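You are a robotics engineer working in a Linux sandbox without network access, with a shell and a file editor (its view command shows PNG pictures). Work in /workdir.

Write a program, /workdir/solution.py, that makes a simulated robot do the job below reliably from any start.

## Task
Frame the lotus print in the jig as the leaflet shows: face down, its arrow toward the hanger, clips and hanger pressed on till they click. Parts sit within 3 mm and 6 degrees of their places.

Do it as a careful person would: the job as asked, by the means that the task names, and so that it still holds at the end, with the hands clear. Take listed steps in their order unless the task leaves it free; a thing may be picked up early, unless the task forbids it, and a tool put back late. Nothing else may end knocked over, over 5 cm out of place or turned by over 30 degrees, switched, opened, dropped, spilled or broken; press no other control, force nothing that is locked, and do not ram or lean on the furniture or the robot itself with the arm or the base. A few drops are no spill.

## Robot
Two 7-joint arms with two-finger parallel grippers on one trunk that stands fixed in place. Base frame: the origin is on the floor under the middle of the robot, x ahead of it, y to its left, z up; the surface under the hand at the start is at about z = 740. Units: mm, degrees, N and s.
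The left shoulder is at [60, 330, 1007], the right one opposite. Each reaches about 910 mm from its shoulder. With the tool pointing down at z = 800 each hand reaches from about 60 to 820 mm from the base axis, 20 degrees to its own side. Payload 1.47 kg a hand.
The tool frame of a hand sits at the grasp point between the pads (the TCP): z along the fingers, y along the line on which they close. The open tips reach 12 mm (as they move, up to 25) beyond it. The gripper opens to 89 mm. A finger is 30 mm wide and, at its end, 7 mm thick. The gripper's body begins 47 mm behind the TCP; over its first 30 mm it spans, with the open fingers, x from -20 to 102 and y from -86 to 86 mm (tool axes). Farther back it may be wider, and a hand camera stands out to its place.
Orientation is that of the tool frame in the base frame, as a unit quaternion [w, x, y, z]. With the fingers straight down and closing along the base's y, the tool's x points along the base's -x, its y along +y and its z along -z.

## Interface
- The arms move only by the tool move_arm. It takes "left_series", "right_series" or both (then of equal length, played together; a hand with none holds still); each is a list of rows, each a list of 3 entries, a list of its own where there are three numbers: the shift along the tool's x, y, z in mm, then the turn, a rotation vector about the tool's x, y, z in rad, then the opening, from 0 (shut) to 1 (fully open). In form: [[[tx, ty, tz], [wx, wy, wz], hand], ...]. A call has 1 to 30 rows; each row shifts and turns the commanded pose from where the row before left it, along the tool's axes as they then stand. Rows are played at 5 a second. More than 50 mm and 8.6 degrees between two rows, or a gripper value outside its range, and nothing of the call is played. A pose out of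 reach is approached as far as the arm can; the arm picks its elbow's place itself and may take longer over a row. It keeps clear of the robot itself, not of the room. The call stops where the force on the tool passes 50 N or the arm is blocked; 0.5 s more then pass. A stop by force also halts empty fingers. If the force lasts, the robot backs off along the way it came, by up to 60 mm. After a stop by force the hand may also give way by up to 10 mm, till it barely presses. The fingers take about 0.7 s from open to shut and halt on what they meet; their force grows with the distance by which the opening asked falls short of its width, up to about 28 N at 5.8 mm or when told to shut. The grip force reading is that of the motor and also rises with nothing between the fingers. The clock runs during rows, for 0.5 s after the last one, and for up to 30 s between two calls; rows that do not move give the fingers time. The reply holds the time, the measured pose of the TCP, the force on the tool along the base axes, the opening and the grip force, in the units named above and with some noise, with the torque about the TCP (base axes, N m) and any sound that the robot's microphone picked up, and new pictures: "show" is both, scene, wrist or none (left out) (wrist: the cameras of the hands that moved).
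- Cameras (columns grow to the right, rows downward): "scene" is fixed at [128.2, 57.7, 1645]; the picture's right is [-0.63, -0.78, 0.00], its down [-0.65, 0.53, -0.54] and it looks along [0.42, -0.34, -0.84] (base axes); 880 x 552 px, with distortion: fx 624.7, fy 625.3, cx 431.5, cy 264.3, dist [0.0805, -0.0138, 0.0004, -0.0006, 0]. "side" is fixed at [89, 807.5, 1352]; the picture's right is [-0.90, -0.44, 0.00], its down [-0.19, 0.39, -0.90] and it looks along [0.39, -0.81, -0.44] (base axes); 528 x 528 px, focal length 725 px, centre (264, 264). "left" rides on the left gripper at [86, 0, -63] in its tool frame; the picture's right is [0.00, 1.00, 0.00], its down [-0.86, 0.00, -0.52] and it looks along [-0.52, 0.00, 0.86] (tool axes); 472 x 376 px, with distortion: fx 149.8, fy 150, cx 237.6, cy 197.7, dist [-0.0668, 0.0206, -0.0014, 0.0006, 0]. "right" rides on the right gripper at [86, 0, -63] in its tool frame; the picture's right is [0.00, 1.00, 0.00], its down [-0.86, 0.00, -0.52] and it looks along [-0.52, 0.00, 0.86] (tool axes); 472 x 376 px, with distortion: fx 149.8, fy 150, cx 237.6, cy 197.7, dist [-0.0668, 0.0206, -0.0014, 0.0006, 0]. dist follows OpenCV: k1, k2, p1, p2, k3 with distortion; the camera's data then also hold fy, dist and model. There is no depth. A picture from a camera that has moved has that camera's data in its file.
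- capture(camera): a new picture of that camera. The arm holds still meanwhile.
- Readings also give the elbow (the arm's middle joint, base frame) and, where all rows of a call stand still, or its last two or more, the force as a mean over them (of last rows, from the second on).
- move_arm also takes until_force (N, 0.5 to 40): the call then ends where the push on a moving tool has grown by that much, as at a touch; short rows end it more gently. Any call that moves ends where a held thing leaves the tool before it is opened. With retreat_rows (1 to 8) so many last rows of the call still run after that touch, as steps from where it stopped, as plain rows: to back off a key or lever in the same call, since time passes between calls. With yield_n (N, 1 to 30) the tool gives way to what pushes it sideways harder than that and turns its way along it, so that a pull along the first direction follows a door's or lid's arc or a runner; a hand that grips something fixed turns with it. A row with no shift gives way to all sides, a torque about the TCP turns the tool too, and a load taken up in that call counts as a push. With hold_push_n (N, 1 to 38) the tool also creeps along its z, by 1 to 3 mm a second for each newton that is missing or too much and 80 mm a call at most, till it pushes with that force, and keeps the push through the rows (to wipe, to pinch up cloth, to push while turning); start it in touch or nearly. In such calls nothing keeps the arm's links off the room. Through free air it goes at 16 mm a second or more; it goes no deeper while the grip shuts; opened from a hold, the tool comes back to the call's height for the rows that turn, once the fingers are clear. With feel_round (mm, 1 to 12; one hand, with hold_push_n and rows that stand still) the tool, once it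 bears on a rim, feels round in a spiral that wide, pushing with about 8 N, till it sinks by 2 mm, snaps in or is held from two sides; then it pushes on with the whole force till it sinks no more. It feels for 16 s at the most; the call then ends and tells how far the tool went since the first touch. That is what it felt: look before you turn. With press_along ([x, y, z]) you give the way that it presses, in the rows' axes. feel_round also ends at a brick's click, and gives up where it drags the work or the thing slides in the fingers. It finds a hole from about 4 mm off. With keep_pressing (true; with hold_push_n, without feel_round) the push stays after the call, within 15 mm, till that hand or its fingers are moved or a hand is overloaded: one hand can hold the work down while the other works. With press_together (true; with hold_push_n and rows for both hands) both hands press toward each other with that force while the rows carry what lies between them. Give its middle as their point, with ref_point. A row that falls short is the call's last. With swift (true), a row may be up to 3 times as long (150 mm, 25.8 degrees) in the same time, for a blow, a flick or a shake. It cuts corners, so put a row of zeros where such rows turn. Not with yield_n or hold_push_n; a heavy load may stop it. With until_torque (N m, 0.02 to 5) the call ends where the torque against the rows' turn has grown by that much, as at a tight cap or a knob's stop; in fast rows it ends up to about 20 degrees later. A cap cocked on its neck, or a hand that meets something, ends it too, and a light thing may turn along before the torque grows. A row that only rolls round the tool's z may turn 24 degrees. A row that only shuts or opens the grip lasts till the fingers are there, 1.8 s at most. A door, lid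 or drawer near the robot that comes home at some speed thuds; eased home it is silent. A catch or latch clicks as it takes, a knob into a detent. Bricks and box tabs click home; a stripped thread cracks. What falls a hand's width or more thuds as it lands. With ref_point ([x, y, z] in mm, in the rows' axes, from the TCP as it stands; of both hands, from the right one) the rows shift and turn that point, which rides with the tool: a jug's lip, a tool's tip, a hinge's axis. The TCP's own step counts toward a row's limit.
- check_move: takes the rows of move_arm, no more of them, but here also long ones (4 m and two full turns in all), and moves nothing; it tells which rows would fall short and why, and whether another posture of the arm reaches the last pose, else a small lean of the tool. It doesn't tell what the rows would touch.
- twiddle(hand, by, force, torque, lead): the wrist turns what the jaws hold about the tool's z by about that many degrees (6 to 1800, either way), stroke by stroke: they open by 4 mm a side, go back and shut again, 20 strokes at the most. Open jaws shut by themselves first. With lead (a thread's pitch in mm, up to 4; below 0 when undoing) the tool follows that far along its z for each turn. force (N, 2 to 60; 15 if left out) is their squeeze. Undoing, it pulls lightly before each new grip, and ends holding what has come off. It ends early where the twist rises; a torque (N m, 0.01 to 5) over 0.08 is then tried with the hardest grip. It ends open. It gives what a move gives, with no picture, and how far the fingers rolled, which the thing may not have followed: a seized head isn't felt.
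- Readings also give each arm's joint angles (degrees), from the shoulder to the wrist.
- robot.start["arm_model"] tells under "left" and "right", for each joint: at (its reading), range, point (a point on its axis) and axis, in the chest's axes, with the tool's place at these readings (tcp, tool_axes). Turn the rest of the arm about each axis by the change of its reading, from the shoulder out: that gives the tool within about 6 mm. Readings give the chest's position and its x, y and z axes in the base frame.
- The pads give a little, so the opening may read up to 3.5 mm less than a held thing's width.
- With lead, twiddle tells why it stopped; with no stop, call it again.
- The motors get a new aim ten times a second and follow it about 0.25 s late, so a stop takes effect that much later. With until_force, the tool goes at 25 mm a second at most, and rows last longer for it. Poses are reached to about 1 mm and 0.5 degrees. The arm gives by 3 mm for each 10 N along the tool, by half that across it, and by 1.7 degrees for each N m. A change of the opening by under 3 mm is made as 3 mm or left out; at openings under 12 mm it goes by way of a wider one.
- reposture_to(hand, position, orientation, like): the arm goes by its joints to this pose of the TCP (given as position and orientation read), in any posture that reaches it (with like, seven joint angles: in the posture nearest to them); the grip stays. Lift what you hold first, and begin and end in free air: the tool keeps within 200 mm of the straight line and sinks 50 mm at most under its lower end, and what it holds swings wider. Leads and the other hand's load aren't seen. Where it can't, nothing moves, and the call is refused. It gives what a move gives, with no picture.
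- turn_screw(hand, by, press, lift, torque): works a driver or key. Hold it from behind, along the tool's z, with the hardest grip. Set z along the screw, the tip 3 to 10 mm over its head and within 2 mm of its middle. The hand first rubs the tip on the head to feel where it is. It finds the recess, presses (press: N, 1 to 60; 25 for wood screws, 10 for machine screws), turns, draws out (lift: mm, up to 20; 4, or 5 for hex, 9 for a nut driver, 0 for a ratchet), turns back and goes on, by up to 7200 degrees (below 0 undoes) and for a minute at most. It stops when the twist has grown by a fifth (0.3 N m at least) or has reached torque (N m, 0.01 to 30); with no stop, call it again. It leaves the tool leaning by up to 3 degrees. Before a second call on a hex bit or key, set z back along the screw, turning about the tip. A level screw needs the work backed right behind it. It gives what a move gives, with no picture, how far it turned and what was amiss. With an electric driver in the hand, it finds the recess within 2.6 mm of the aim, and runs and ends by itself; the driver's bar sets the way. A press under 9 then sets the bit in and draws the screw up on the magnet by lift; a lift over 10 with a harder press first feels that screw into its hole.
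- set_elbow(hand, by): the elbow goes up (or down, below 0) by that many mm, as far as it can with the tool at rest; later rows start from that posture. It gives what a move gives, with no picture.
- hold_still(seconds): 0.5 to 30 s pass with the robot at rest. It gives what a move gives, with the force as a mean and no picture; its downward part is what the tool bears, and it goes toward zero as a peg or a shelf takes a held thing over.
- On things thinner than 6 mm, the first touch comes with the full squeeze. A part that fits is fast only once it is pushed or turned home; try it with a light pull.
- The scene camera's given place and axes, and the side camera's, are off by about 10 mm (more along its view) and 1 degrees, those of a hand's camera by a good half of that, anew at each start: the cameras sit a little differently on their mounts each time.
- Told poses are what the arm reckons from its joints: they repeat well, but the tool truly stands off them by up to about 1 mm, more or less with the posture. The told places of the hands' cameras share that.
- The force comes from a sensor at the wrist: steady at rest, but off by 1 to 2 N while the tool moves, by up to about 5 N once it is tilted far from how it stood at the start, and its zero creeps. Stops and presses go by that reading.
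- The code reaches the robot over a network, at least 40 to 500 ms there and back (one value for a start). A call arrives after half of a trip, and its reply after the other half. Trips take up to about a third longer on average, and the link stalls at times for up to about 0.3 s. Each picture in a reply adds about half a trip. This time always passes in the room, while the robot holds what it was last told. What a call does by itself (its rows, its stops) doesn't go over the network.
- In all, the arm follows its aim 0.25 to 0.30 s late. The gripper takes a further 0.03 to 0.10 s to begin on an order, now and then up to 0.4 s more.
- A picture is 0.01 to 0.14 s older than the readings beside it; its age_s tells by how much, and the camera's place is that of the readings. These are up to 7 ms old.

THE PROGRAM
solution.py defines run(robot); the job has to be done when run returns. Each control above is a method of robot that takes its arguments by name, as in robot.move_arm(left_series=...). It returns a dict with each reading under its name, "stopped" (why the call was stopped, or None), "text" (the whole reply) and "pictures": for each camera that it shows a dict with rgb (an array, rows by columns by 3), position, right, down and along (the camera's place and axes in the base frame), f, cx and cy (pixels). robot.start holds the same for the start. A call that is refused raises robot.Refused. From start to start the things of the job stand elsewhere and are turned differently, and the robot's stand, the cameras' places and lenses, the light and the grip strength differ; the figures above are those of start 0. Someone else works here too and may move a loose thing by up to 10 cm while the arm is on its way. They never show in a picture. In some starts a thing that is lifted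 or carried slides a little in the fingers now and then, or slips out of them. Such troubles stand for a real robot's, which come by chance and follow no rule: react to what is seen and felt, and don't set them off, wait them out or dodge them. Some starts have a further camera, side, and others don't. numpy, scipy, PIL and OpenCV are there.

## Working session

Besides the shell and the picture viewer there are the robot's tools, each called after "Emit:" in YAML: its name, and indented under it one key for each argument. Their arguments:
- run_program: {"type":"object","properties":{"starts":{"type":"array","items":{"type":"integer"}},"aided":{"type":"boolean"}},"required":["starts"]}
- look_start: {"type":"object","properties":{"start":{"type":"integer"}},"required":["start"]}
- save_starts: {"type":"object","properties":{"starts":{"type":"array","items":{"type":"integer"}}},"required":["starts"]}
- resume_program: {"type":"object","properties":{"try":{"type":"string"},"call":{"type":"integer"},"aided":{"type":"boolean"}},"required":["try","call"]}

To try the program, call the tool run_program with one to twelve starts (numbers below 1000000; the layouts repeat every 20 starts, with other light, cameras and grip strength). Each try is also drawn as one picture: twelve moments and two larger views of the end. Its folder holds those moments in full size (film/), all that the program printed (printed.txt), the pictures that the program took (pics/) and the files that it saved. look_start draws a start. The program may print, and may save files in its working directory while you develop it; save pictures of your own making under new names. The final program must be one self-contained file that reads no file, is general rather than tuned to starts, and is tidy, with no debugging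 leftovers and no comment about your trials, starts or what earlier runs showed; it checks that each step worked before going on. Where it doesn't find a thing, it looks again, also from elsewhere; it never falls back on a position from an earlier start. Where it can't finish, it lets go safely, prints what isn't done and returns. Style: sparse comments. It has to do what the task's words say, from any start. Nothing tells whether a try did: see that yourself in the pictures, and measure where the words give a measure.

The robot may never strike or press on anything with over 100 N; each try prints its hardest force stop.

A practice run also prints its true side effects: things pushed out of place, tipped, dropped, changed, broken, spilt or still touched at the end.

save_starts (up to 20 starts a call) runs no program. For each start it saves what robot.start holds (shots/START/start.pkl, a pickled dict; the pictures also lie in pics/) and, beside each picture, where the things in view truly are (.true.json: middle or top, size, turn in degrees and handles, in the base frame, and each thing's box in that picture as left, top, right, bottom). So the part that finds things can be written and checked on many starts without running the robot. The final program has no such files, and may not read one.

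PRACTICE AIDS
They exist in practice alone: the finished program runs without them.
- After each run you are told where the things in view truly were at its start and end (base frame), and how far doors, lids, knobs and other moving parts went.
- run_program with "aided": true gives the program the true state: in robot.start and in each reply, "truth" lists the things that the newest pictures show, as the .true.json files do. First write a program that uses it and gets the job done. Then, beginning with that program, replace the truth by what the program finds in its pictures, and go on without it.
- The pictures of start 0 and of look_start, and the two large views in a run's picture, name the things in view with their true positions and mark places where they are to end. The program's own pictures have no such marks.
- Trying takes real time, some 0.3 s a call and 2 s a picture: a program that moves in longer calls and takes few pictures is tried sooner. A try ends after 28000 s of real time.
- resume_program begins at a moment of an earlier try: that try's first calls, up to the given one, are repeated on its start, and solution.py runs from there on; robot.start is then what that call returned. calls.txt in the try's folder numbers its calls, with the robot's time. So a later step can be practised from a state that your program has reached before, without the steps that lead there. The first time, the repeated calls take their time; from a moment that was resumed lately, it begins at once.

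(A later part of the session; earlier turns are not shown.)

```bash
cd /workdir; cat src/p3*; cat src/p5*
```

```text
def wire_points(prisms, spacing):
    body = Body(prisms)
    a, b = body.corners[body.edges.T]
    return np.concatenate([np.linspace(p, q, int(np.linalg.norm(q - p) / spacing) + 2) for p, q in zip(a, b)])


WIRES = {kind: wire_points(body.prisms, 3) for kind, body in PARTS.items()}


@functools.lru_cache(64)
def finger_points(width):
    y, z = width / 2, tip_reach(width)
    blade = [(x, y + out, z - up) for out, up in ((0, 0), (3.5, 0), (7, 0), (0, 8), (7, 8), (0, 20), (7, 20)) for x in np.linspace(-15.5, 15.5, 9)]
    rib = [(x, y + 14, z - up) for up in (12, 24) for x in (-7.5, 0, 7.5)]
    return np.concatenate(both_sides([np.array(blade + rib)]))


HOUSING = wire_points([box(-21, 21, -46, 46, -78, -47), box(-28, 28, -44, 44, -95, -70), prism(disc(0, 0, 40, 8), -150, -85),
                       box(68, 104, -18, 18, -85, -46), box(38, 76, -8, 8, -135, -78), box(-55, -28, -17, 17, -120, -77),
                       prism(disc(0, 0, 62, 8), -380, -150)], 11)


@functools.lru_cache(64)
def housing_points(width):
    y, z = width / 2, tip_reach(width)
    links = [(y + 14, z - 32), (y + 18, z - 40), (y + 26, z - 47), (y + 34, z - 54), (y + 42, z - 62), (y + 42, z - 75)]
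    return np.r_[HOUSING, [(x, side * y, z) for y, z in links for side in (1, -1) for x in (-18, -6, 6, 18)]]


class Relief:
    """Height map of a scene, for checking how far things stay above it."""
    CORNER, SIZE = np.array([100.0, -1100.0]), (900, 1600)

    def __init__(self, scene, table):
        self.maps = {0: np.full(self.SIZE, table, np.float32)}
        prisms = [apply(T, V) for body, T in scene for V in body.prisms]
        for V in sorted(prisms, key=lambda V: V[:, 2].max()):
            hull = cv2.convexHull((V[:, :2] - self.CORNER)[:, ::-1].round().astype(np.int32))
            cv2.fillConvexPoly(self.maps[0], hull, float(max(V[:, 2].max(), table)))

    def height(self, points, margin=0):
        if margin not in self.maps:
            self.maps[margin] = cv2.dilate(self.maps[0], cv2.getStructuringElement(cv2.MORPH_ELLIPSE, (2 * margin + 1,) * 2))
        i, j = np.moveaxis((np.asarray(points)[..., :2] - self.CORNER + 0.5).astype(int), -1, 0)
        return self.maps[margin][i.clip(0, self.SIZE[0] - 1), j.clip(0, self.SIZE[1] - 1)]

    def resting(self, T, foot):
        """Where a thing that is about at pose T comes to rest on the points of its foot."""
        level = flat(*T[:2, 3], 0, yaw_of(T))
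        plane = linprog([1, *foot.mean(0)[:2]], -np.c_[np.ones(len(foot)), foot[:, :2]], -self.height(apply(level, foot)), bounds=(None, None)).x
        return level @ shift(z=plane[0]) @ turn(np.degrees(np.arctan([plane[2], -plane[1], 0])))

    def gap(self, poses, points, margin):
        """For each pose, the least height of its points over whatever lies within a margin of them."""
        poses = np.asarray(poses)
        placed = points @ np.swapaxes(poses[..., :3, :3], -1, -2) + poses[..., None, :3, 3]
        return (placed[..., 2] - self.height(placed, margin)).min(-1)

    def hand_gap(self, poses, width, margin=8, load=None):
        points = np.r_[finger_points(width), housing_points(width)]
        return self.gap(poses, points if load is None else np.r_[points, load], margin)


def heading(T):
    return bearing(T[:3, 3] - SHOULDER)


def yaw_and_lean(T):
    """Splits a tool pose into a yaw and a tilt (a rotation vector in tool axes)."""
    axis = np.cross(-Z, T[:3, 2])
    lean = axis / max(np.linalg.norm(axis), 1e-9) * (180 - tilt_of(T))
    upright = turn(-lean) @ T
    return bearing(-upright[:, 0]), lean @ upright[:3, :3]


def forearm(T):
    """About how the forearm points, in tool axes, with the elbow up."""
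    wrist = apply(T, -330 * Z) - SHOULDER
    slope = np.radians(np.clip(8 + 0.016 * np.hypot(*wrist[:2]) + 0.165 * wrist[2], 10, 100))
    return (np.sin(slope) * unit(wrist * (1, 1, 0)) - np.cos(slope) * Z) @ T[:3, :3]


def wrist_turn(T):
    """About what the last joint reads at this pose; it ends near 175 either way."""
    return -bearing(forearm(T))


def strain(T):
    """0 for a pose that is easy for the arm, 1 at the end of its reach or where its wrist is wound up or straight."""
    wrist, bend = apply(T, -330 * Z) - SHOULDER, np.degrees(np.arccos(forearm(T)[2]))
    return max(0, (abs(wrist_turn(T)) - 130) / 32, (np.linalg.norm(wrist) - 660) / 65, (330 - np.hypot(*wrist[:2])) / 100, (26 - bend) / 14)


def reading_pose(reply, side):
    w, x, y, z = reply[side + "_orientation"]
    T = shift(*reply[side + "_position"])
    T[:3, :3] = Rotation.from_quat([x, y, z, w]).as_matrix()
    return T


def rows_for(start, poses, opening):
    steps = [inv(a) @ b for a, b in zip([start] + poses[:-1], poses)]
    return [[D[:3, 3].tolist(), np.radians(rotvec_of(D)).tolist(), opening] for D in steps]


def line(start, end, step=45.0, degrees=8.0):
    D = inv(start) @ end
    n = int(max(np.linalg.norm(D[:3, 3]) / step, np.linalg.norm(rotvec_of(D)) / degrees)) + 1
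    return [start @ shift(*D[:3, 3] * k / n) @ turn(rotvec_of(D) * k / n) for k in range(1, n + 1)]


class Arm:
    """The right arm. Every move is reckoned from the measured pose."""

    def __init__(self, robot):
        self.robot, self.asked, self.held, self.clicked, self.failed, self.zero = robot, WIDE, None, False, [], np.zeros(3)
        self.lens = {"told": MOUNT.copy(), "mount": MOUNT, "gain": np.ones(3, np.float32)}
        self.read(robot.start)

    def read(self, reply):
        self.reply, self.pose = reply, reading_pose(reply, "right")
        self.width, self.force = reply["right_grip_width"], np.array(reply["right_ft_force"])
        self.clicked |= any(sound in str(reply.get("heard")) for sound in ("snap", "click"))
        if self.held and ("left the tool" in str(reply["stopped"]) or self.width < self.held.grip / 3):
            thing, self.held = self.held, None
            thing.T = self.pose @ thing.in_hand
            raise Lost(thing, "slipped out of the fingers")

    def call(self, control, **arguments):
        try:
            self.read(getattr(self.robot, control)(**arguments))
        except self.robot.Refused as refusal:
            raise Trouble(f"{control} was refused: {refusal}") from None

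    def play(self, poses, settle=0, look=False, **options):
        """Plays poses as rows. Gives a view if asked to look, else whether a force stopped the call."""
        poses = list(poses) or [self.pose]
        rows = rows_for(self.pose, poses + poses[-1:] * settle, float(np.clip(self.asked / WIDE, 0, 1)))
        for i in range(0, len(rows), 30):
            show = {"show": "wrist"} if look and i + 30 >= len(rows) else {}
            self.call("move_arm", right_series=rows[i:i + 30], **show, **options)
            if self.reply["stopped"]:
                break
        if look:
            shown = self.reply.get("pictures") or {}
            return View(shown["right"], self.pose, self.width, self.lens) if "right" in shown else self.look()
        return bool(self.reply["stopped"])

    def load(self):
        return apply(self.held.in_hand, wire_points(self.held.body.prisms, 12)) if self.held else None

    def look(self):
        reply = self.robot.capture(camera="right")
        self.clicked |= "snap" in str(reply.get("heard"))
        return View(reply["pictures"]["right"], self.pose, self.width, self.lens)

    def move(self, T, step=45.0, settle=1, **options):
        return self.play(line(self.pose, T, step), settle, **options)

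    def rise(self, height, step=45.0, **options):
        return self.move(shift(z=height) @ self.pose, step, **options)

    def jaws(self, width, **options):
        self.asked = width
        return self.play([], 1, **options)

    def touch(self, *way, force=2.0, step=1.5):
        """Goes slowly through some poses till the push has grown by the force; tells whether it did."""
        legs = list(zip((self.pose,) + way, way))
        step = max(step, sum(np.linalg.norm((b - a)[:3, 3]) for a, b in legs) / (29 - len(legs)))
        return self.play([T for a, b in legs for T in line(a, b, step)], 1, until_force=force)

    def push(self, limit):
        """Pushes straight down, little by little, till a click or the force limit; then eases off."""
        inward = unit((SHOULDER - self.pose[:3, 3]) * (1, 1, 0))
        for i in range(int(limit / 2)):
            load = self.force - self.zero
            if self.clicked or load[2] > limit:
                break
            self.move(shift(*0.13 * load * (1, 1, 0) + (2 if i else 3.5) * (0.3 * inward - Z)) @ self.pose)
            log('push', self.pose[:3, 3], self.force - self.zero, self.clicked)  #dbg
        self.move(shift(*(self.force - self.zero) * (0.13, 0.13, 0.4)) @ self.pose)

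    def route(self, T, height, pace):
        """Poses up to a height, across and down to T. The wrist turns the way that it can go, and far only while upright."""
        (yaw0, lean0), (yaw1, lean1) = yaw_and_lean(self.pose), yaw_and_lean(T)
        yaw0 += 360 * round((180 + heading(self.pose) - self.reply["right_joint angles"][6] - yaw0) / 360)
        yaw1 += 360 * round((180 + heading(T) - wrist_turn(T) - yaw1) / 360)
        a, b = np.r_[self.pose[:2, 3], max(self.pose[2, 3], height), yaw0, lean0], np.r_[T[:2, 3], max(T[2, 3], height), yaw1, lean1]
        upright = [np.r_[c[:4], 0, 0, 0] for c in (a, b) if np.linalg.norm(c[4:]) > 20 and abs(yaw1 - yaw0) > 25]
        stops = [a]
        for c in upright + [b]:
            n = int(max(np.linalg.norm((c - stops[-1])[:3]) / 90, np.linalg.norm((c - stops[-1])[3:]) / 18) / pace) + 1
            stops += list(np.linspace(stops[-1], c, n + 1)[1:])
        across = [hand(c[:3], c[3]) @ turn(c[4:]) for c in stops]
        up = line(self.pose, across[0], 45 * pace) if a[2] > self.pose[2, 3] else []
        return up, across[1:], (line(across[-1], T, 45 * pace) if b[2] > T[2, 3] else [])

    def raise_elbow(self):
        reach = unit(apply(self.pose, -330 * Z) - SHOULDER)
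        elbow = np.array(self.reply["right_elbow"]) - SHOULDER
        if abs(unit(elbow - elbow @ reach * reach) @ unit(np.cross(Z, reach))) > 0.5:
            self.call("set_elbow", hand="right", by=250)

    def unwind(self):
        """Brings the arm back to its usual posture, high over the table."""
        self.rise(max(1080 - self.pose[2, 3], 0), 20)
        self.move(shift(*(np.array([450, -280, 1080]) - self.pose[:3, 3])) @ self.pose, 25)
        self.call("reposture_to", hand="right", position=[450, -280, 1080], orientation=[0, 1, 0, 0], like=[0, -15, 0, 115, 0, 80, 5])

    def travel(self, T, relief, width=None, settle=2, **options):
        """Goes to T at the lowest height that keeps the hand and its load clear."""
        widths, load = {self.width, self.width if width is None else width}, self.load()
        for again in False, True:
            if again or self.reply["right_joint angles"][5] < 0:
                self.unwind()
            elif relief.hand_gap(self.pose, self.width, 3, load) > 4:
                self.raise_elbow()
            for height in np.arange(min(self.pose[2, 3], T[2, 3]), 1200, 12):
                up, across, down = self.route(T, height, 0.42 if self.held else 1.0)
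                dense = [U for a, b in zip(([self.pose] + up)[-1:] + across, across) for U in line(a, b, 12)]
                if all(relief.hand_gap(dense, w, 8, load).min() > 7 for w in widths):
                    break
            else:
                raise Trouble("there is no free way for the hand")
            if width is not None and up and abs(width - self.asked) > 3:
                self.play(up)
                up = []
            self.asked = self.asked if width is None else width
            result = self.play(up + up[-1:] + across + (across[-1:] + down if down else []), settle, swift=not self.held, **options)
            if np.linalg.norm((self.pose - T)[:3, 3]) < 8 and np.linalg.norm(rotvec_of(inv(T) @ self.pose)) < 4:
                return result
        raise Trouble("the arm does not get where it should")

    def take(self, thing, grip):
        """Comes down on a thing from close above and shuts the fingers on it."""
        if self.touch(grip.tool, force=4, step=3) and np.linalg.norm((self.pose - grip.tool)[:3, 3]) > 2:
            self.failed.append(grip.tool)
            raise Lost(thing, "has something in its way")
        self.jaws(0)
        off = (inv(self.pose) @ grip.tool)[:3, 3]
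        log('take', thing.kind, grip.width, self.width, off, self.force)  #dbg
        least = max(grip.width - 4.2, grip.width / 3) if grip.direct else grip.width / 3
        if not least < self.width < grip.width + (2 if grip.direct else 4):
            self.failed.append(grip.tool)
            self.jaws(grip.opening)
            raise Lost(thing, "was missed by the fingers")
        self.held, thing.grip, thing.in_hand = thing, grip.width, shift(off[0], 0, off[2]) @ grip.in_hand

    def is_new(self, tool, reach=7):
        """Whether a tool pose is unlike those that have failed."""
        return not any(np.linalg.norm((T - tool)[:3, 3]) < reach and np.linalg.norm(rotvec_of(inv(T) @ tool)) < 10 for T in self.failed)

    def untried(self, grips):
        return (grip for grip in grips if self.is_new(grip.tool))

    def release(self, play=6.0, **options):
        thing, self.held = self.held, None
        thing.T = self.pose @ thing.in_hand
        return self.jaws(thing.grip + play, **options)

    def park_left(self):
        """Takes the left hand out of the way, above everything on the table."""
        start = reading_pose(self.reply, "left")
        up = shift(z=max(1050 - start[2, 3], 0)) @ start
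        aside = shift(400 - up[0, 3], 480 - up[1, 3]) @ up
        self.call("move_arm", left_series=rows_for(start, line(start, up) + line(up, aside), 1.0)[:30])


def viewpoint(target, yaw, height, back=0.0, pitch=0.0):
    """Tool pose that has the camera a height over the target, and back from it on the camera's side."""
    T = hand((0, 0, 0), yaw, pitch)
    return shift(*(np.asarray(target) + apply(turn(Z * yaw), (-back, 0, height)) - (T @ MOUNT)[:3, 3])) @ T




Grip = collections.namedtuple("Grip", "tool in_hand width opening direct", defaults=(True,))


class Thing:
    def __init__(self, kind, body, T):
        self.kind, self.body, self.T = kind, body, T
        self.grip = self.in_hand = None

    @property
    def middle(self):
        return apply(self.T, self.body.corners.mean(0))


def bar_grip(offset, side, pitch, depth):
    """Tool pose in a bar's axes that has the pads' lowest corner at an offset along it and a depth under its top."""
    T = hand((0, 0, 0), side, pitch)
    corner = apply(T, (-15 * np.sign(pitch), 0, tip_reach(BAR_WIDTH)))
    return shift(*(np.array([offset, BAR_WIDTH / 2, BAR_HEIGHT - depth]) - corner)) @ T


def bar_grips(bar, seat, relief):
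    """Yields the grips, best first, with room for the hand both where the bar lies and at its seat."""
    half = bar.body.corners[:, 0].max()
    options = []
    for side, forward, pitch, depth in itertools.product((0, 180), np.arange(40 - half, half - 39, 12), (0, 10, -10, 20, -20), (9, 6.5)):
        G = bar_grip(forward * (1 if side else -1), side, pitch, depth)
        hard = max(strain(bar.T @ G), strain(shift(z=40) @ bar.T @ G), strain(seat @ G))
        if hard < 1:
            options.append((abs(forward - max(half - 95, 0)) / 30 + abs(pitch) / 8 + 4 * hard + 9 - depth, G))
    for _, G in sorted(options, key=lambda item: item[0]):
        if min(relief.hand_gap(bar.T @ G, BAR_WIDTH + 11, 2), relief.hand_gap(seat @ G, BAR_WIDTH + 6, 1)) > 0.7:
            yield Grip(bar.T @ G, inv(G), BAR_WIDTH, BAR_WIDTH + 11)


def sheet_grips(sheet, relief, can_lay):
    """Yields the face grips, best first, of a sheet that lies or leans anyhow; each with the lift that turns it to the pads."""
    thick, options = THICK[sheet.kind], []
    for (E, half), (other, _) in zip(SHEET_EDGES, SHEET_EDGES[2:] + SHEET_EDGES[:2]):
        edge = sheet.T @ E
        up = np.copysign(1, edge[2, 1])
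        for along, yaw, bite, angle, clear in itertools.product(np.arange(-4, 5) * (half - 24) / 4, (0, 180), (13, 9), range(0, 46, 9), (11, 5, 2.5)):
            T = edge @ shift(along) @ turn(X * -up * angle) @ hand((0, up * (13 - clear - thick / 2), tip_reach(26) - bite), yaw)
            in_hand = inv(E @ hand((along, 0, tip_reach(thick) - bite), yaw))
            if tilt_of(T) > 116:
                risen = sheet.T @ other @ turn(X * up * angle) @ inv(other) @ inv(in_hand)
                cost = angle / 9 + abs(along) / 25 + 9 / clear + (13 - bite) / 2 + 2 * (half < 70) + max(130 - tilt_of(T), 0) / 5
                options.append((cost + 4 * strain(T), Grip(T, in_hand, thick, 26), risen))
    for _, grip, risen in sorted(options, key=lambda item: item[0]):
        way = [grip.tool @ shift(z=-back) for back in (0, 12, 30)]
        if (strain(grip.tool) < 1 and relief.gap(way, finger_points(26), 2).min() > 1.5
                and relief.gap(way, housing_points(26), 4).min() > 4 and can_lay(grip.in_hand)):
            yield grip, risen


def edge_push(sheet, E, half, distance, relief):
    """Start and end of a push of the shut fingers on an edge of a lying sheet, or None."""
    edge = sheet.T @ E
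    way = unit(-edge[:3, 2] * (1, 1, 0))
    for along, flip in itertools.product((0, 0.35, -0.35, 0.6, -0.6), (90, -90)):
        point = apply(edge, (along * half, 0, 0))
        T = hand(point - 13 * way + Z * (tip_reach(0) - 5), bearing(way) + flip)
        poses = [shift(*way * step) @ T for step in np.arange(0, distance + 7, 3)]
        lift = max(-relief.gap(poses, finger_points(0), 1).min(), 0)
        if lift < 5.5 + THICK[sheet.kind] / 4 and strain(T) < 0.8 and relief.gap(poses, housing_points(0), 4).min() + lift > 4:
            return shift(z=lift) @ T, shift(*way * (distance + 6) + lift * Z) @ T
    return None


def pinches(part, lane):
    """Ways to pinch a small part, in its axes: the closing line, the width and where the pads can bear."""
    square = np.array(list(itertools.product(np.linspace(-6, 6, 5), repeat=2)))
    if part.kind == "key":
        flanks = [(x, 0, z) for x in (-9, 9) for z in np.linspace(-6, 6, 5)]
        askew = lane @ part.T[:3, :3]
        return [(X, 18, np.insert(square, 0, 0, 1)), (Y, 12, np.array(flanks)), (Z, 12, np.insert(square * (1.4, 0.7), 2, 0, 1)),
                (askew, round(np.ptp(part.body.corners @ askew)) + 0.5, np.outer(np.linspace(-6, 6, 5), part.T[2, :3]))]
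    end, hub = part.body.corners[:, 0].max(), np.outer(np.linspace(-7, 7, 8), Z)
    return [(apply(turn(Z * angle), Y), 14, hub) for angle in range(0, 180, 15)] + [
        (Z, 14, np.c_[np.r_[disc(0, 0, 6.5, 12), disc(0, 0, 3, 6)], np.zeros(18)]),
        (X, end + 7, np.array([((end - 7) / 2, y, -6) for y in (-2, 0, 2)]))]


def pad_faces(width):
    x, z = np.meshgrid(np.linspace(-15.5, 15.5, 17), tip_reach(width) - np.arange(0, 20, 2.0))
    return np.concatenate([np.c_[x.ravel(), np.full(x.size, side * width / 2), z.ravel()] for side in (1, -1)])


def tipping(kind, in_hand):
    """The tool pitch at which to set a held part down, and its tilt from upright then."""
    pitches = np.arange(-20, 66, 2.5)
    up = in_hand[0, 2] * np.sin(np.radians(pitches)) - in_hand[2, 2] * np.cos(np.radians(pitches))
    tilts = np.degrees(np.arccos(np.clip(abs(up) if kind == "key" else up, -1, 1)))
    best = (tilts + 0.05 * abs(pitches)).argmin()
    return pitches[best], tilts[best]


def is_upright(part):
    return min(tilt_of(part.T), 180 - tilt_of(part.T) if part.kind == "key" else 180) < 8


def pinch_options(part, relief, lane):
    """Yields (cost, tool pose, the part's pose in the hand, width, whether the pads hold it true)."""
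    for axis, width, patch in pinches(part, lane):
        across, patch = part.T[:3, :3] @ axis, apply(part.T, patch)
        for y, pitch in itertools.product((across, -across) if abs(across[2]) < 0.36 else (), (0, 12, -12, 24, -24, 36)):
            R = np.eye(4)
            R[:3, 0] = unit(np.cross(y, -Z))
            R[:3, 1:3] = np.c_[y, np.cross(R[:3, 0], y)]
            R = R @ turn(Y * pitch)
            local = apply(inv(R), patch)
            for roll in (0, 9, -9, 18, -18) if part.kind == "key" else (0,):
                middle = shift(*patch.mean(0))
                rolled = middle @ R @ turn(X * roll) @ inv(middle @ R)
                near = rolled @ middle @ R @ shift(z=-32)
                hard = strain(near)
                if hard >= 1 or relief.gap([near @ shift(x) for x in (-13, 0, 13)], housing_points(width), 0).max() < 0:
                    continue
                for slide, bite in itertools.product((0, 3, -3, 6, -6, 9, -9, 13, -13, 17, -17), (3, 4.5, 6, 8, 10, 12)):
                    x, tip = local[:, 0].mean() - slide, local[:, 2].min() + bite
                    inset = np.minimum(tip - local[:, 2], 15 - abs(local[:, 0] - x))
                    if inset.max() < 2.5 + abs(roll) / 6:
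                        continue
                    true = part.kind != "key" or width == 18 or np.ptp(local[inset > 0.5][:, ::2], axis=0).max() > 13
                    T = R @ shift(x, local[:, 1].mean(), tip - tip_reach(width))
                    cost = (abs(pitch) + abs(slide) + 4 * abs(roll)) / 12 + 3 * hard + 9 / inset.max() + 12 * (inset.max() < 3.5)
                    yield cost + 2 * (width > 20) + 12 * abs(y[2]) + 2 * (not true), rolled @ T, inv(T) @ part.T, width, true


def part_grips(part, relief, lane, can_seat):
    """Yields the grips of a small part, best first: those that let it be seated at once, then those that let it be set upright."""
    options = []
    for cost, T, in_hand, width, true in pinch_options(part, relief, lane):
        pitch, tilt = tipping(part.kind, in_hand)
        down, corners = turn(Y * pitch)[2, :3], np.array([(x, 0, tip_reach(width)) for x in (-15, 15)])
        sticks_out = (apply(in_hand, part.body.corners) @ down).max() - (corners @ down).max()
        direct = bool(true and is_upright(part) and sticks_out > 4.5)
        detour = 10 + max(3 - sticks_out, 0) / 2 + (tilt / 10 if tilt < 33 else 12 + 10 * (tilt > 125))
        for tight, margin, play in (0, 3, 8), (3, 2, 8), (25, 1, 5):
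            grip = Grip(T, in_hand, width, width + play, True)
            options += [(cost + tight, margin, grip)] * direct + [(cost + tight + detour, margin, grip._replace(direct=False))]
    for _, margin, grip in sorted(options, key=lambda item: item[0]):
        if (relief.gap(grip.tool, finger_points(grip.opening), margin) > min(margin, 1.5)
                and relief.gap([grip.tool @ shift(z=-back) for back in (0, 12, 30)], housing_points(grip.opening), 4).min() > 4
                and part.body.distance(grip.in_hand, pad_faces(grip.width + 4)).min() > 1.3 and (not grip.direct or can_seat(grip.in_hand))):
            yield grip
```

```bash
cd /workdir; sed -n 1,330p src/p7*
```

```text
class Job(Bench):
    """The steps of the leaflet."""

    def pick_bar(self, kind, seat):
        """Takes the nearest bar of a kind that can be gripped, after a last look from just above it."""
        for bar in sorted((bar for bar in self.loose if bar.kind == kind), key=lambda bar: apart(bar.middle, self.jig[:3, 3])):
            grip = next(self.arm.untried(bar_grips(bar, self.jig @ seat, self.relief(bar))), None)
            if grip:
                break
        else:
            raise Trouble(f"there is no room to grip the {kind}")
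        view = self.arm.travel(shift(z=28) @ grip.tool, self.relief(), grip.opening, look=True)
        T, share, _ = fit_pose([view], [bar.body], bar.T, [5, 5, 0.3, 0.3, 0.1, 3], self.scene(bar), radii=(7, 5, 3, 2, 1.5), spacing=3)
        log('bar again', (inv(bar.T) @ T)[:3, 3], rotvec_of(inv(bar.T) @ T), share)  #dbg
        if share < 0.45:
            raise Lost(bar)
        bar.T = T
        self.arm.take(bar, grip._replace(tool=bar.T @ inv(grip.in_hand)))
        return bar

    def hover(self, place):
        """Goes to the pose place(), which hangs on where the jig is, and gives a picture that shows the jig there."""
        for _ in range(3):
            view = self.arm.travel(place(), self.relief(), look=True)
            if self.sight_jig(view):
                return view
            self.find_jig()
        raise Trouble("the jig cannot be made out")

    def sight_held(self, view, sigma, **options):
        """Refits the held thing in the hand; sigma is how far it may have slid and turned there, in tool axes."""
        held = self.arm.held
        pads = shift(z=tip_reach(held.grip) - 5)

        def in_hand(x):
            return nudge(pads, x) @ inv(pads) @ held.in_hand

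        x, share, tried = fit([view], lambda x, view: [(held.body, view.seen(view.tool @ in_hand(x)))], sigma, self.scene(held), **options)
        log('in hand', held.kind, x, share, tried)  #dbg
        if share[0] > 0.5:
            held.in_hand = in_hand(x)
        return share[0] > 0.5

    def lower_bar(self, seat):
        """Lowers the held bar wide of its neighbours, draws it in over the blocks and lays it down."""
        arm, bar = self.arm, self.arm.held

        def at(along, inward, z):
            return self.jig @ seat @ shift(along, inward, z) @ inv(bar.in_hand)

        self.sight_held(self.hover(lambda: at(0, -1.5, 24)), [3, 0.7, 0.3, 0.1, 0.1, 0.7], radii=(6, 4, 3, 2, 1.5, 1.2))
        for along, inward in (0, 0.2), (0, 1), (1, 0.8), (-1, 0.8), (0, 2), (2, 1.2), (-2, 1.2), (0, -1):
            arm.move(at(along, -1.5, 19), 10)
            arm.touch(at(along, -1.5, 10.5), at(along, inward, 10.5), at(along, inward, -3), force=2.5, step=2)
            log('bar down', (inv(self.jig @ seat) @ arm.pose @ bar.in_hand)[:3, 3], arm.force, arm.reply['right_moment'])  #dbg
            if arm.pose[2, 3] < at(0, 0, 3)[2, 3]:
                return arm.release(7)
        raise Trouble(f"the {bar.kind} does not go down into the jig")

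    def seat_bar(self, name):
        kind, seat = BAR_SEATS[name]
        for _ in range(3):
            bar = self.arm.held or self.pick_bar(kind, seat)
            self.lower_bar(seat)
            view = self.see(apply(bar.T, (0, 30, 0)), yaw_of(self.jig @ seat) + 90, 170, 0, 0)
            self.sight_jig(view)
            bar.T, share, _ = fit_pose([view], [bar.body], self.jig @ seat, [2, 2, 0.3, 0.2, 0.2, 1], self.scene(bar))
            miss = abs(apply(inv(self.jig @ seat) @ bar.T, bar.body.corners) - bar.body.corners).max()
            log('bar seated', name, (inv(self.jig @ seat) @ bar.T)[:3, 3], rotvec_of(inv(self.jig @ seat) @ bar.T), share, miss)  #dbg
            if share < 0.4:
                raise Lost(bar)
            if miss < 2.2:
                self.loose.remove(bar)
                self.seated[name] = bar, inv(self.jig) @ bar.T
                return
        raise Trouble(f"the {name} does not sit right")

    def grip_sheet(self, name, along=0.0):
        """Takes a sheet in the rack by its top edge."""
        arm, sheet = self.arm, Thing(name, SHEETS[name], None)
        G = hand((along, 0, SHEET_HEIGHT - 13 + tip_reach(THICK[name])), 180)
        self.sight_rack([arm.travel(shift(z=45) @ sheet_pose(self.rack, name, self.standing[name]) @ G, self.relief(), 44, look=True)])
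        sheet.T = sheet_pose(self.rack, name, self.standing[name])
        arm.move(shift(z=18) @ sheet.T @ G)
        arm.take(sheet, Grip(sheet.T @ G, inv(G), THICK[name], 44))
        return sheet

    def draw_sheet(self, name, goal, along, lift):
        """Takes a sheet in the rack and draws it along between its rails."""
        arm, start = self.arm, self.standing[name]
        sheet = self.grip_sheet(name, along)
        before = arm.pose
        try:
            arm.touch(shift(z=lift) @ before, shift(*self.rack[:3, 0] * (goal - start) + lift * Z) @ before, force=4, step=5)
        finally:
            self.standing[name] = start + (arm.pose - before)[:3, 3] @ self.rack[:3, 0]
        log('slid', name, goal, self.standing[name], arm.force)  #dbg
        return sheet

    def slide_sheet(self, name, goal, lean=0):
        """Moves a sheet along its rails, and leaves it leaning a little to one side."""
        arm = self.arm
        sheet = self.draw_sheet(name, goal, np.clip(10 - SHEET_X - (self.standing[name] + goal) / 2, -65, 65), 1.5)
        arm.move(shift(*self.rack[:3, 1] * 4 * lean - 1.5 * Z) @ arm.pose @ turn(X * 2 * lean), settle=0)
        arm.release(44 - sheet.grip)
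        arm.rise(25, 12)

    def slides_for(self, points, margin):
        """Where to slide the sheets that stand in the way of some points (rack axes), and at what cost."""
        litter = np.concatenate([apply(inv(self.rack) @ part.T, WIRES[part.kind]) for part in self.loose if part.kind in PARTS])
        cost, slides = 0, {}
        for name, now in self.standing.items():
            near = points[(abs(points[:, 1] - SLOTS[name]) < margin) & (points[:, 2] < SHEET_HEIGHT + 8), 0] - SHEET_X
            back, forward = near.max(initial=-np.inf) + SHEET_HALF + 0.7 * margin, near.min(initial=np.inf) - SHEET_HALF - 0.7 * margin
            if forward < now < back:
                track = litter[abs(litter[:, 1] - SLOTS[name]) < 4, 0] - SHEET_X
                goals = [min(back + 15, self.room[name])] * int(back < self.room[name]) + [max(forward - 8, -FORWARD)] * int(forward > -FORWARD)
                price, slides[name] = min([(1 + abs(goal) / 100 + 2 * (abs(track - goal) < SHEET_HALF + 2).any(), goal) for goal in goals], default=(np.inf, now))
                cost += price
        return cost, slides

    def pinch_plans(self, part):
        """Yields (cost, slides, None) for the grips of a part that the sheets can be cleared for."""
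        tried = set()
        for grip in self.arm.untried(part_grips(part, self.relief(part, False), self.rack[:3, 0], lambda in_hand: False)):
            if grip.tool[:3, :3].round(2).tobytes() not in tried:
                tried.add(grip.tool[:3, :3].round(2).tobytes())
                points = np.r_[finger_points(grip.opening), housing_points(grip.opening)]
                cost, slides = self.slides_for(apply(inv(self.rack) @ grip.tool, np.r_[points, points - 15 * Z, points - 30 * Z]), 13)
                yield cost + len(tried) / 10, slides, None

    def rake_plans(self, part):
        """Yields (cost, slides, stroke) for drawing a part along its lane with one of the open fingers."""
        corners, relief = apply(inv(self.rack) @ part.T, part.body.corners), self.relief(part, False)
        x, y, _ = corners.mean(0)
        lane = np.clip(60 * round(y / 60), -120, 120)
        for (way, goal), yaw, aside, width in itertools.product(((-1, -50), (1, 90)), (90, 270), (0, 1, -1, 2, -2), (WIDE, 70, 50)):
            start = way * ((way * corners[:, 0]).min() - 3 + width / 2)
            T = hand((start, lane + aside, 4.5 + tip_reach(width)), yaw)
            if way * (goal - x) > 10 and relief.gap(self.rack @ T, finger_points(width), 2) > 2 and strain(self.rack @ T) < 1:
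                end = shift(goal - x + 3 * way) @ T
                cost, slides = self.slides_for(np.concatenate([apply(U, housing_points(width)) for U in (T, end)]), 6.5)
                wide = relief.gap(self.rack @ T, finger_points(width), 3) > 2
                yield cost + 2 + way / 2 + abs(aside) / 10 - wide, slides, (T, end, width)

    def make_room(self, part):
        """Slides sheets along their rails, and a part along its lane, so that the hand can get at it; tells whether there was a way."""
        cost, slides, stroke = min([*self.pinch_plans(part), *self.rake_plans(part)], key=lambda plan: plan[0], default=(np.inf, {}, None))
        log('make room', apply(inv(self.rack), part.middle), cost, slides, stroke and (P(stroke[0]), P(stroke[1]), stroke[2]))  #dbg
        if cost == np.inf:
            return False
        for name, goal in slides.items():
            self.slide_sheet(name, goal, np.sign(SLOTS[name] - apply(inv(self.rack), part.middle)[1]))
        if stroke:
            self.rake(part, *stroke)
        return True

    def rake(self, part, start, end, width):
        arm = self.arm
        self.sight_rack([arm.travel(self.rack @ shift(z=140) @ start, self.relief(), width, look=True)])
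        arm.touch(self.rack @ shift(z=26) @ start, force=3, step=5)
        arm.touch(self.rack @ start, force=2.5, step=2)
        above = (inv(self.rack) @ arm.pose - start)[2, 3]
        if above < 3:
            arm.touch(self.rack @ shift(z=2 * above) @ end, force=4, step=5)
            part.T = shift(*(arm.pose - self.rack @ start)[:2, 3]) @ part.T
        log('raked', above, (inv(self.rack) @ arm.pose - end)[:3, 3], arm.force)  #dbg
        arm.rise(135, 15, settle=0)

    def set_down(self):
        """Lays the held small part on the empty board, as near to upright as the wrist can tip it."""
        arm, part = self.arm, self.arm.held
        relief, options = self.relief(), []
        pitch, _ = tipping(part.kind, part.in_hand)
        points = np.r_[arm.load(), finger_points(part.grip), finger_points(part.grip + 10)]
        for x, y, yaw in itertools.product((-70, -20, 30), (-50, 0), range(0, 360, 20)):
            spot, T = apply(self.board, (x, y, 0)), hand((0, 0, 0), yaw, pitch)
            T = shift(*(spot - apply(T, part.in_hand[:3, 3]))[:2], spot[2] - apply(T, points)[:, 2].min()) @ T
            crowd = sum(apart(thing.middle, spot) < 45 for thing in self.loose if thing is not part)
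            if relief.gap(T, housing_points(part.grip + 10), 8) > 3:
                options.append((crowd + max(strain(T), strain(shift(z=40) @ T)) + apart(spot, SHOULDER) / 1000 + abs(wrist_turn(T)) / 900, T))
        if not options:
            raise Trouble(f"there is no room to lay the {part.kind} down")
        T = min(options, key=lambda item: item[0])[1]
        arm.travel(shift(z=14) @ T, relief, settle=0)
        arm.touch(shift(z=-4) @ T, force=1.5, step=2)
        log('set down', part.kind, pitch, _, arm.pose[2, 3] - T[2, 3], arm.force)  #dbg
        arm.release(12)
        arm.rise(25, 8)
        self.loose.remove(part)
        self.loose.insert(0, part)

    def seat_poses(self, part, in_hand, seat, relief):
        """The easy tool poses, best first, that have a held part at its seat."""
        poses = [self.jig @ seat @ turn(Z * flip) @ inv(in_hand) for flip in ((0, 180) if part.kind == "key" else (0,))]
        return sorted((T for T in poses if strain(T) < 0.8 and relief.gap(T, housing_points(26), 4) > 0), key=strain)

    def choose(self, kind, grips):
        """A loose part of a kind that can be gripped, or else a part that is in the way of one."""
        for look in None, self.find_parts, lambda: self.look_round(self.jig[:3, 3], kind), lambda: self.look_round(self.board[:3, 3], kind):
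            if look:
                look()
            wanted = [part for part in self.loose if part.kind == kind]
            beside = [part for part in self.loose if part.kind in PARTS and part.kind != kind and any(apart(part.middle, other.middle) < 45 for other in wanted)]
            for parts in wanted, beside:
                for part in parts:
                    if next(grips(part), None):
                        return part
                for part in parts if self.standing else ():
                    self.inspect(part)
                    if next(grips(part), None) or self.make_room(part):
                        return part
            if wanted and look:
                raise Trouble(f"no {kind} can be reached")
        raise Trouble(f"no {kind} is to be found")

    def fetch(self, kind, seat):
        """Gets a part into the hand so that it can go to its seat, setting it upright on the board first if need be."""
        arm = self.arm

        def grips(part):
            relief = self.relief(part)
            return arm.untried(part_grips(part, relief, self.rack[:3, 0], lambda in_hand: part.kind == kind and self.seat_poses(part, in_hand, seat, relief)))

        for _ in range(7):
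            part = self.choose(kind, grips)
            self.inspect(part)
            grip = next(grips(part), None)
            if grip is None:
                continue
            log('pinch', part.kind, P(part.T), grip[2:], np.round(yaw_and_lean(grip.tool)[0]), yaw_and_lean(grip.tool)[1], grip.in_hand[:3, 3])  #dbg
            view = arm.travel(grip.tool @ shift(z=-30), self.relief(), grip.opening, look=True)
            if view.shows(part.middle, self.scene(part)):
                evidence, area = Patch(view, part.kind, part.middle, self.scene(part)).evidence(part.T)
                log('last look', part.kind, evidence / (area + 1), area)  #dbg
                if evidence < 0.1 * area:
                    raise Lost(part)
            arm.take(part, grip)
            arm.move(arm.pose @ shift(z=-30), 12, 0)
            if grip.direct:
                return part
            self.set_down()
        raise Trouble(f"no {kind} comes to lie so that it can be gripped")

    def aim_part(self, seat):
        """Shows the camera the held part over its seat; gives that seat, as seen, and the tool pose that has the part in it."""
        arm, part = self.arm, self.arm.held
        key = part.kind == "key"
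        mark = shift(z=6 if key else -7)
        for _ in range(2):
            poses = self.seat_poses(part, part.in_hand, seat, self.relief())
            if not poses:
                break
            around = apply(self.jig @ seat @ mark, 1.2 * POCKET.corners if key else np.c_[disc(0, 0, 5.5, 8), np.full(8, 3)])
            for back, height in (0, 26), (7, 26), (7, 33), (14, 33), (20, 40):
                T = shift(*height * Z - back * unit(poses[0][:3, 0] * (1, 1, 0))) @ poses[0]
                if in_sight(apply(T, MOUNT[:3, 3]), around, [(part.body, T @ part.in_hand)]):
                    break
            view = arm.travel(T, self.relief(), look=True)
            if not self.sight_held(view, [1.5, 0.4, 0.01, 0.01, 0.01, 0.3], spacing=1.5):
                break
            if key:
                found = find_pocket(view, self.jig @ seat @ mark, self.things())
            else:
                found = find_pin(view, apply(self.jig @ seat, mark[:3, 3]), [(part.body, part.T)])
                found = None if found is None else flat(*found, yaw_of(self.jig @ seat))
            if found is not None:
                log('seat', part.kind, back, height, (inv(self.jig @ seat) @ found @ inv(mark))[:3, 3], yaw_of(inv(self.jig @ seat) @ found))  #dbg
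                goals = [found @ inv(mark) @ turn(Z * flip) @ inv(part.in_hand) for flip in (0, 180)]
                return inv(self.jig) @ found @ inv(mark), min(goals, key=lambda T: np.linalg.norm(rotvec_of(inv(arm.pose) @ T)))
            self.find_jig()
        return None, None

    def feel_in(self, goal):
        """Dabs the held part down round a tool pose till it sinks into its pocket or onto its pin; tells whether it did."""
        arm, part = self.arm, self.arm.held
        key = part.kind == "key"
        rim, sunk = (11.6, 3.5) if key else (4.5, 2.3)
        sight = apply(goal, MOUNT[:3, 3]) - apply(goal, part.in_hand[:3, 3])
        level, slant = flat(*goal[:3, 3], bearing(sight)), np.hypot(*sight[:2]) / sight[2]
        arm.move(shift(z=rim + 9) @ goal, 10, 2)
        arm.zero = arm.force  #dbg
        top, dabs = rim, []
        for _ in range(20):
            # What is lower in the hand than it was taken to be is also farther from the camera.
            slid = np.array([0.85 * slant * (top - rim), 0])
            spot = likeliest_spot(np.mean(self.offsets[key], 0) + slid, dabs, top - sunk)
            T = shift(*level[:3, :2] @ spot) @ goal
            arm.touch(shift(z=top + 2.5) @ T, shift(z=top - rim - 1) @ T, force=4.5, step=1.2)
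            dabs.append(apply(inv(level), arm.pose[:3, 3]))
            log('dab', part.kind, spot, dabs[-1], arm.force - arm.zero, arm.reply['right_moment'])  #dbg
            if dabs[-1][2] < top - sunk:
                self.offsets[key].append(dabs[-1][:2] - slid)
                log('entered', part.kind, len(dabs), dabs[-1], top, slant, yaw_and_lean(goal))  #dbg
                return True
            top = max(dab[2] for dab in dabs[-4:])
            arm.rise(top + 3 - dabs[-1][2], settle=0)
        return False

    def sight_part(self, part, seat):
        """Measures a part that should be in its seat, from two sides; gives its pose in the seat's axes, or None."""
        along = yaw_of(self.jig @ seat)
        views = [self.see(apply(self.jig @ seat, part_middle(part.kind)), yaw, 105, 25, 10)
                 for yaw in sorted((along + 45 + 90 * np.arange(4)) % 360, key=lambda yaw: abs(yaw - 180))[:2]]
        fits = [fit_pose(views, [part.body], self.jig @ seat @ turn(Z * yaw), [1.5, 1.5, 0.5, 0.3, 0.3, 6], self.scene(part), spacing=1.5) for yaw in (0, 8, -8, 18, -18)]
        T, share, _ = max(fits, key=lambda item: item[1])
        log('seated', part.kind, (inv(self.jig @ seat) @ T)[:3, 3], rotvec_of(inv(self.jig @ seat) @ T), share, _, [(round(yaw_of(inv(self.jig @ seat) @ f[0]), 1), round(f[1], 2)) for f in fits])  #dbg
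        return inv(self.jig @ seat) @ T if share > 0.45 else None

    def twist(self, part, seat, angle):
        """Turns a clip or the hanger on its pin."""
        arm = self.arm
        yaw = min(yaw_of(self.jig @ seat) + 180 * np.arange(2), key=lambda yaw: strain(hand(apply(self.jig, seat[:3, 3]), yaw)) + abs(wrap(yaw - 180)) / 900)
        T = hand(apply(self.jig @ seat, (0, 0, tip_reach(14) - 2)), yaw)
        arm.travel(shift(z=22) @ T, self.relief(), 26)
        arm.touch(T, force=3, step=3)
        arm.jaws(0)
        arm.play(line(arm.pose, arm.pose @ turn(Z * -angle), degrees=3), 1)
        log('twisted', angle, arm.width, arm.force, arm.reply['right_moment'])  #dbg
        arm.jaws(26)
        arm.rise(25, 12, settle=0)

    def start_part(self, kind, seat):
        """Gets a part into its pocket or onto its pin and lets it go; gives the part and its seat as seen."""
        arm = self.arm
        part = arm.held or self.fetch(kind, seat)
        for _ in range(2):
            seen, goal = self.aim_part(seat)
```

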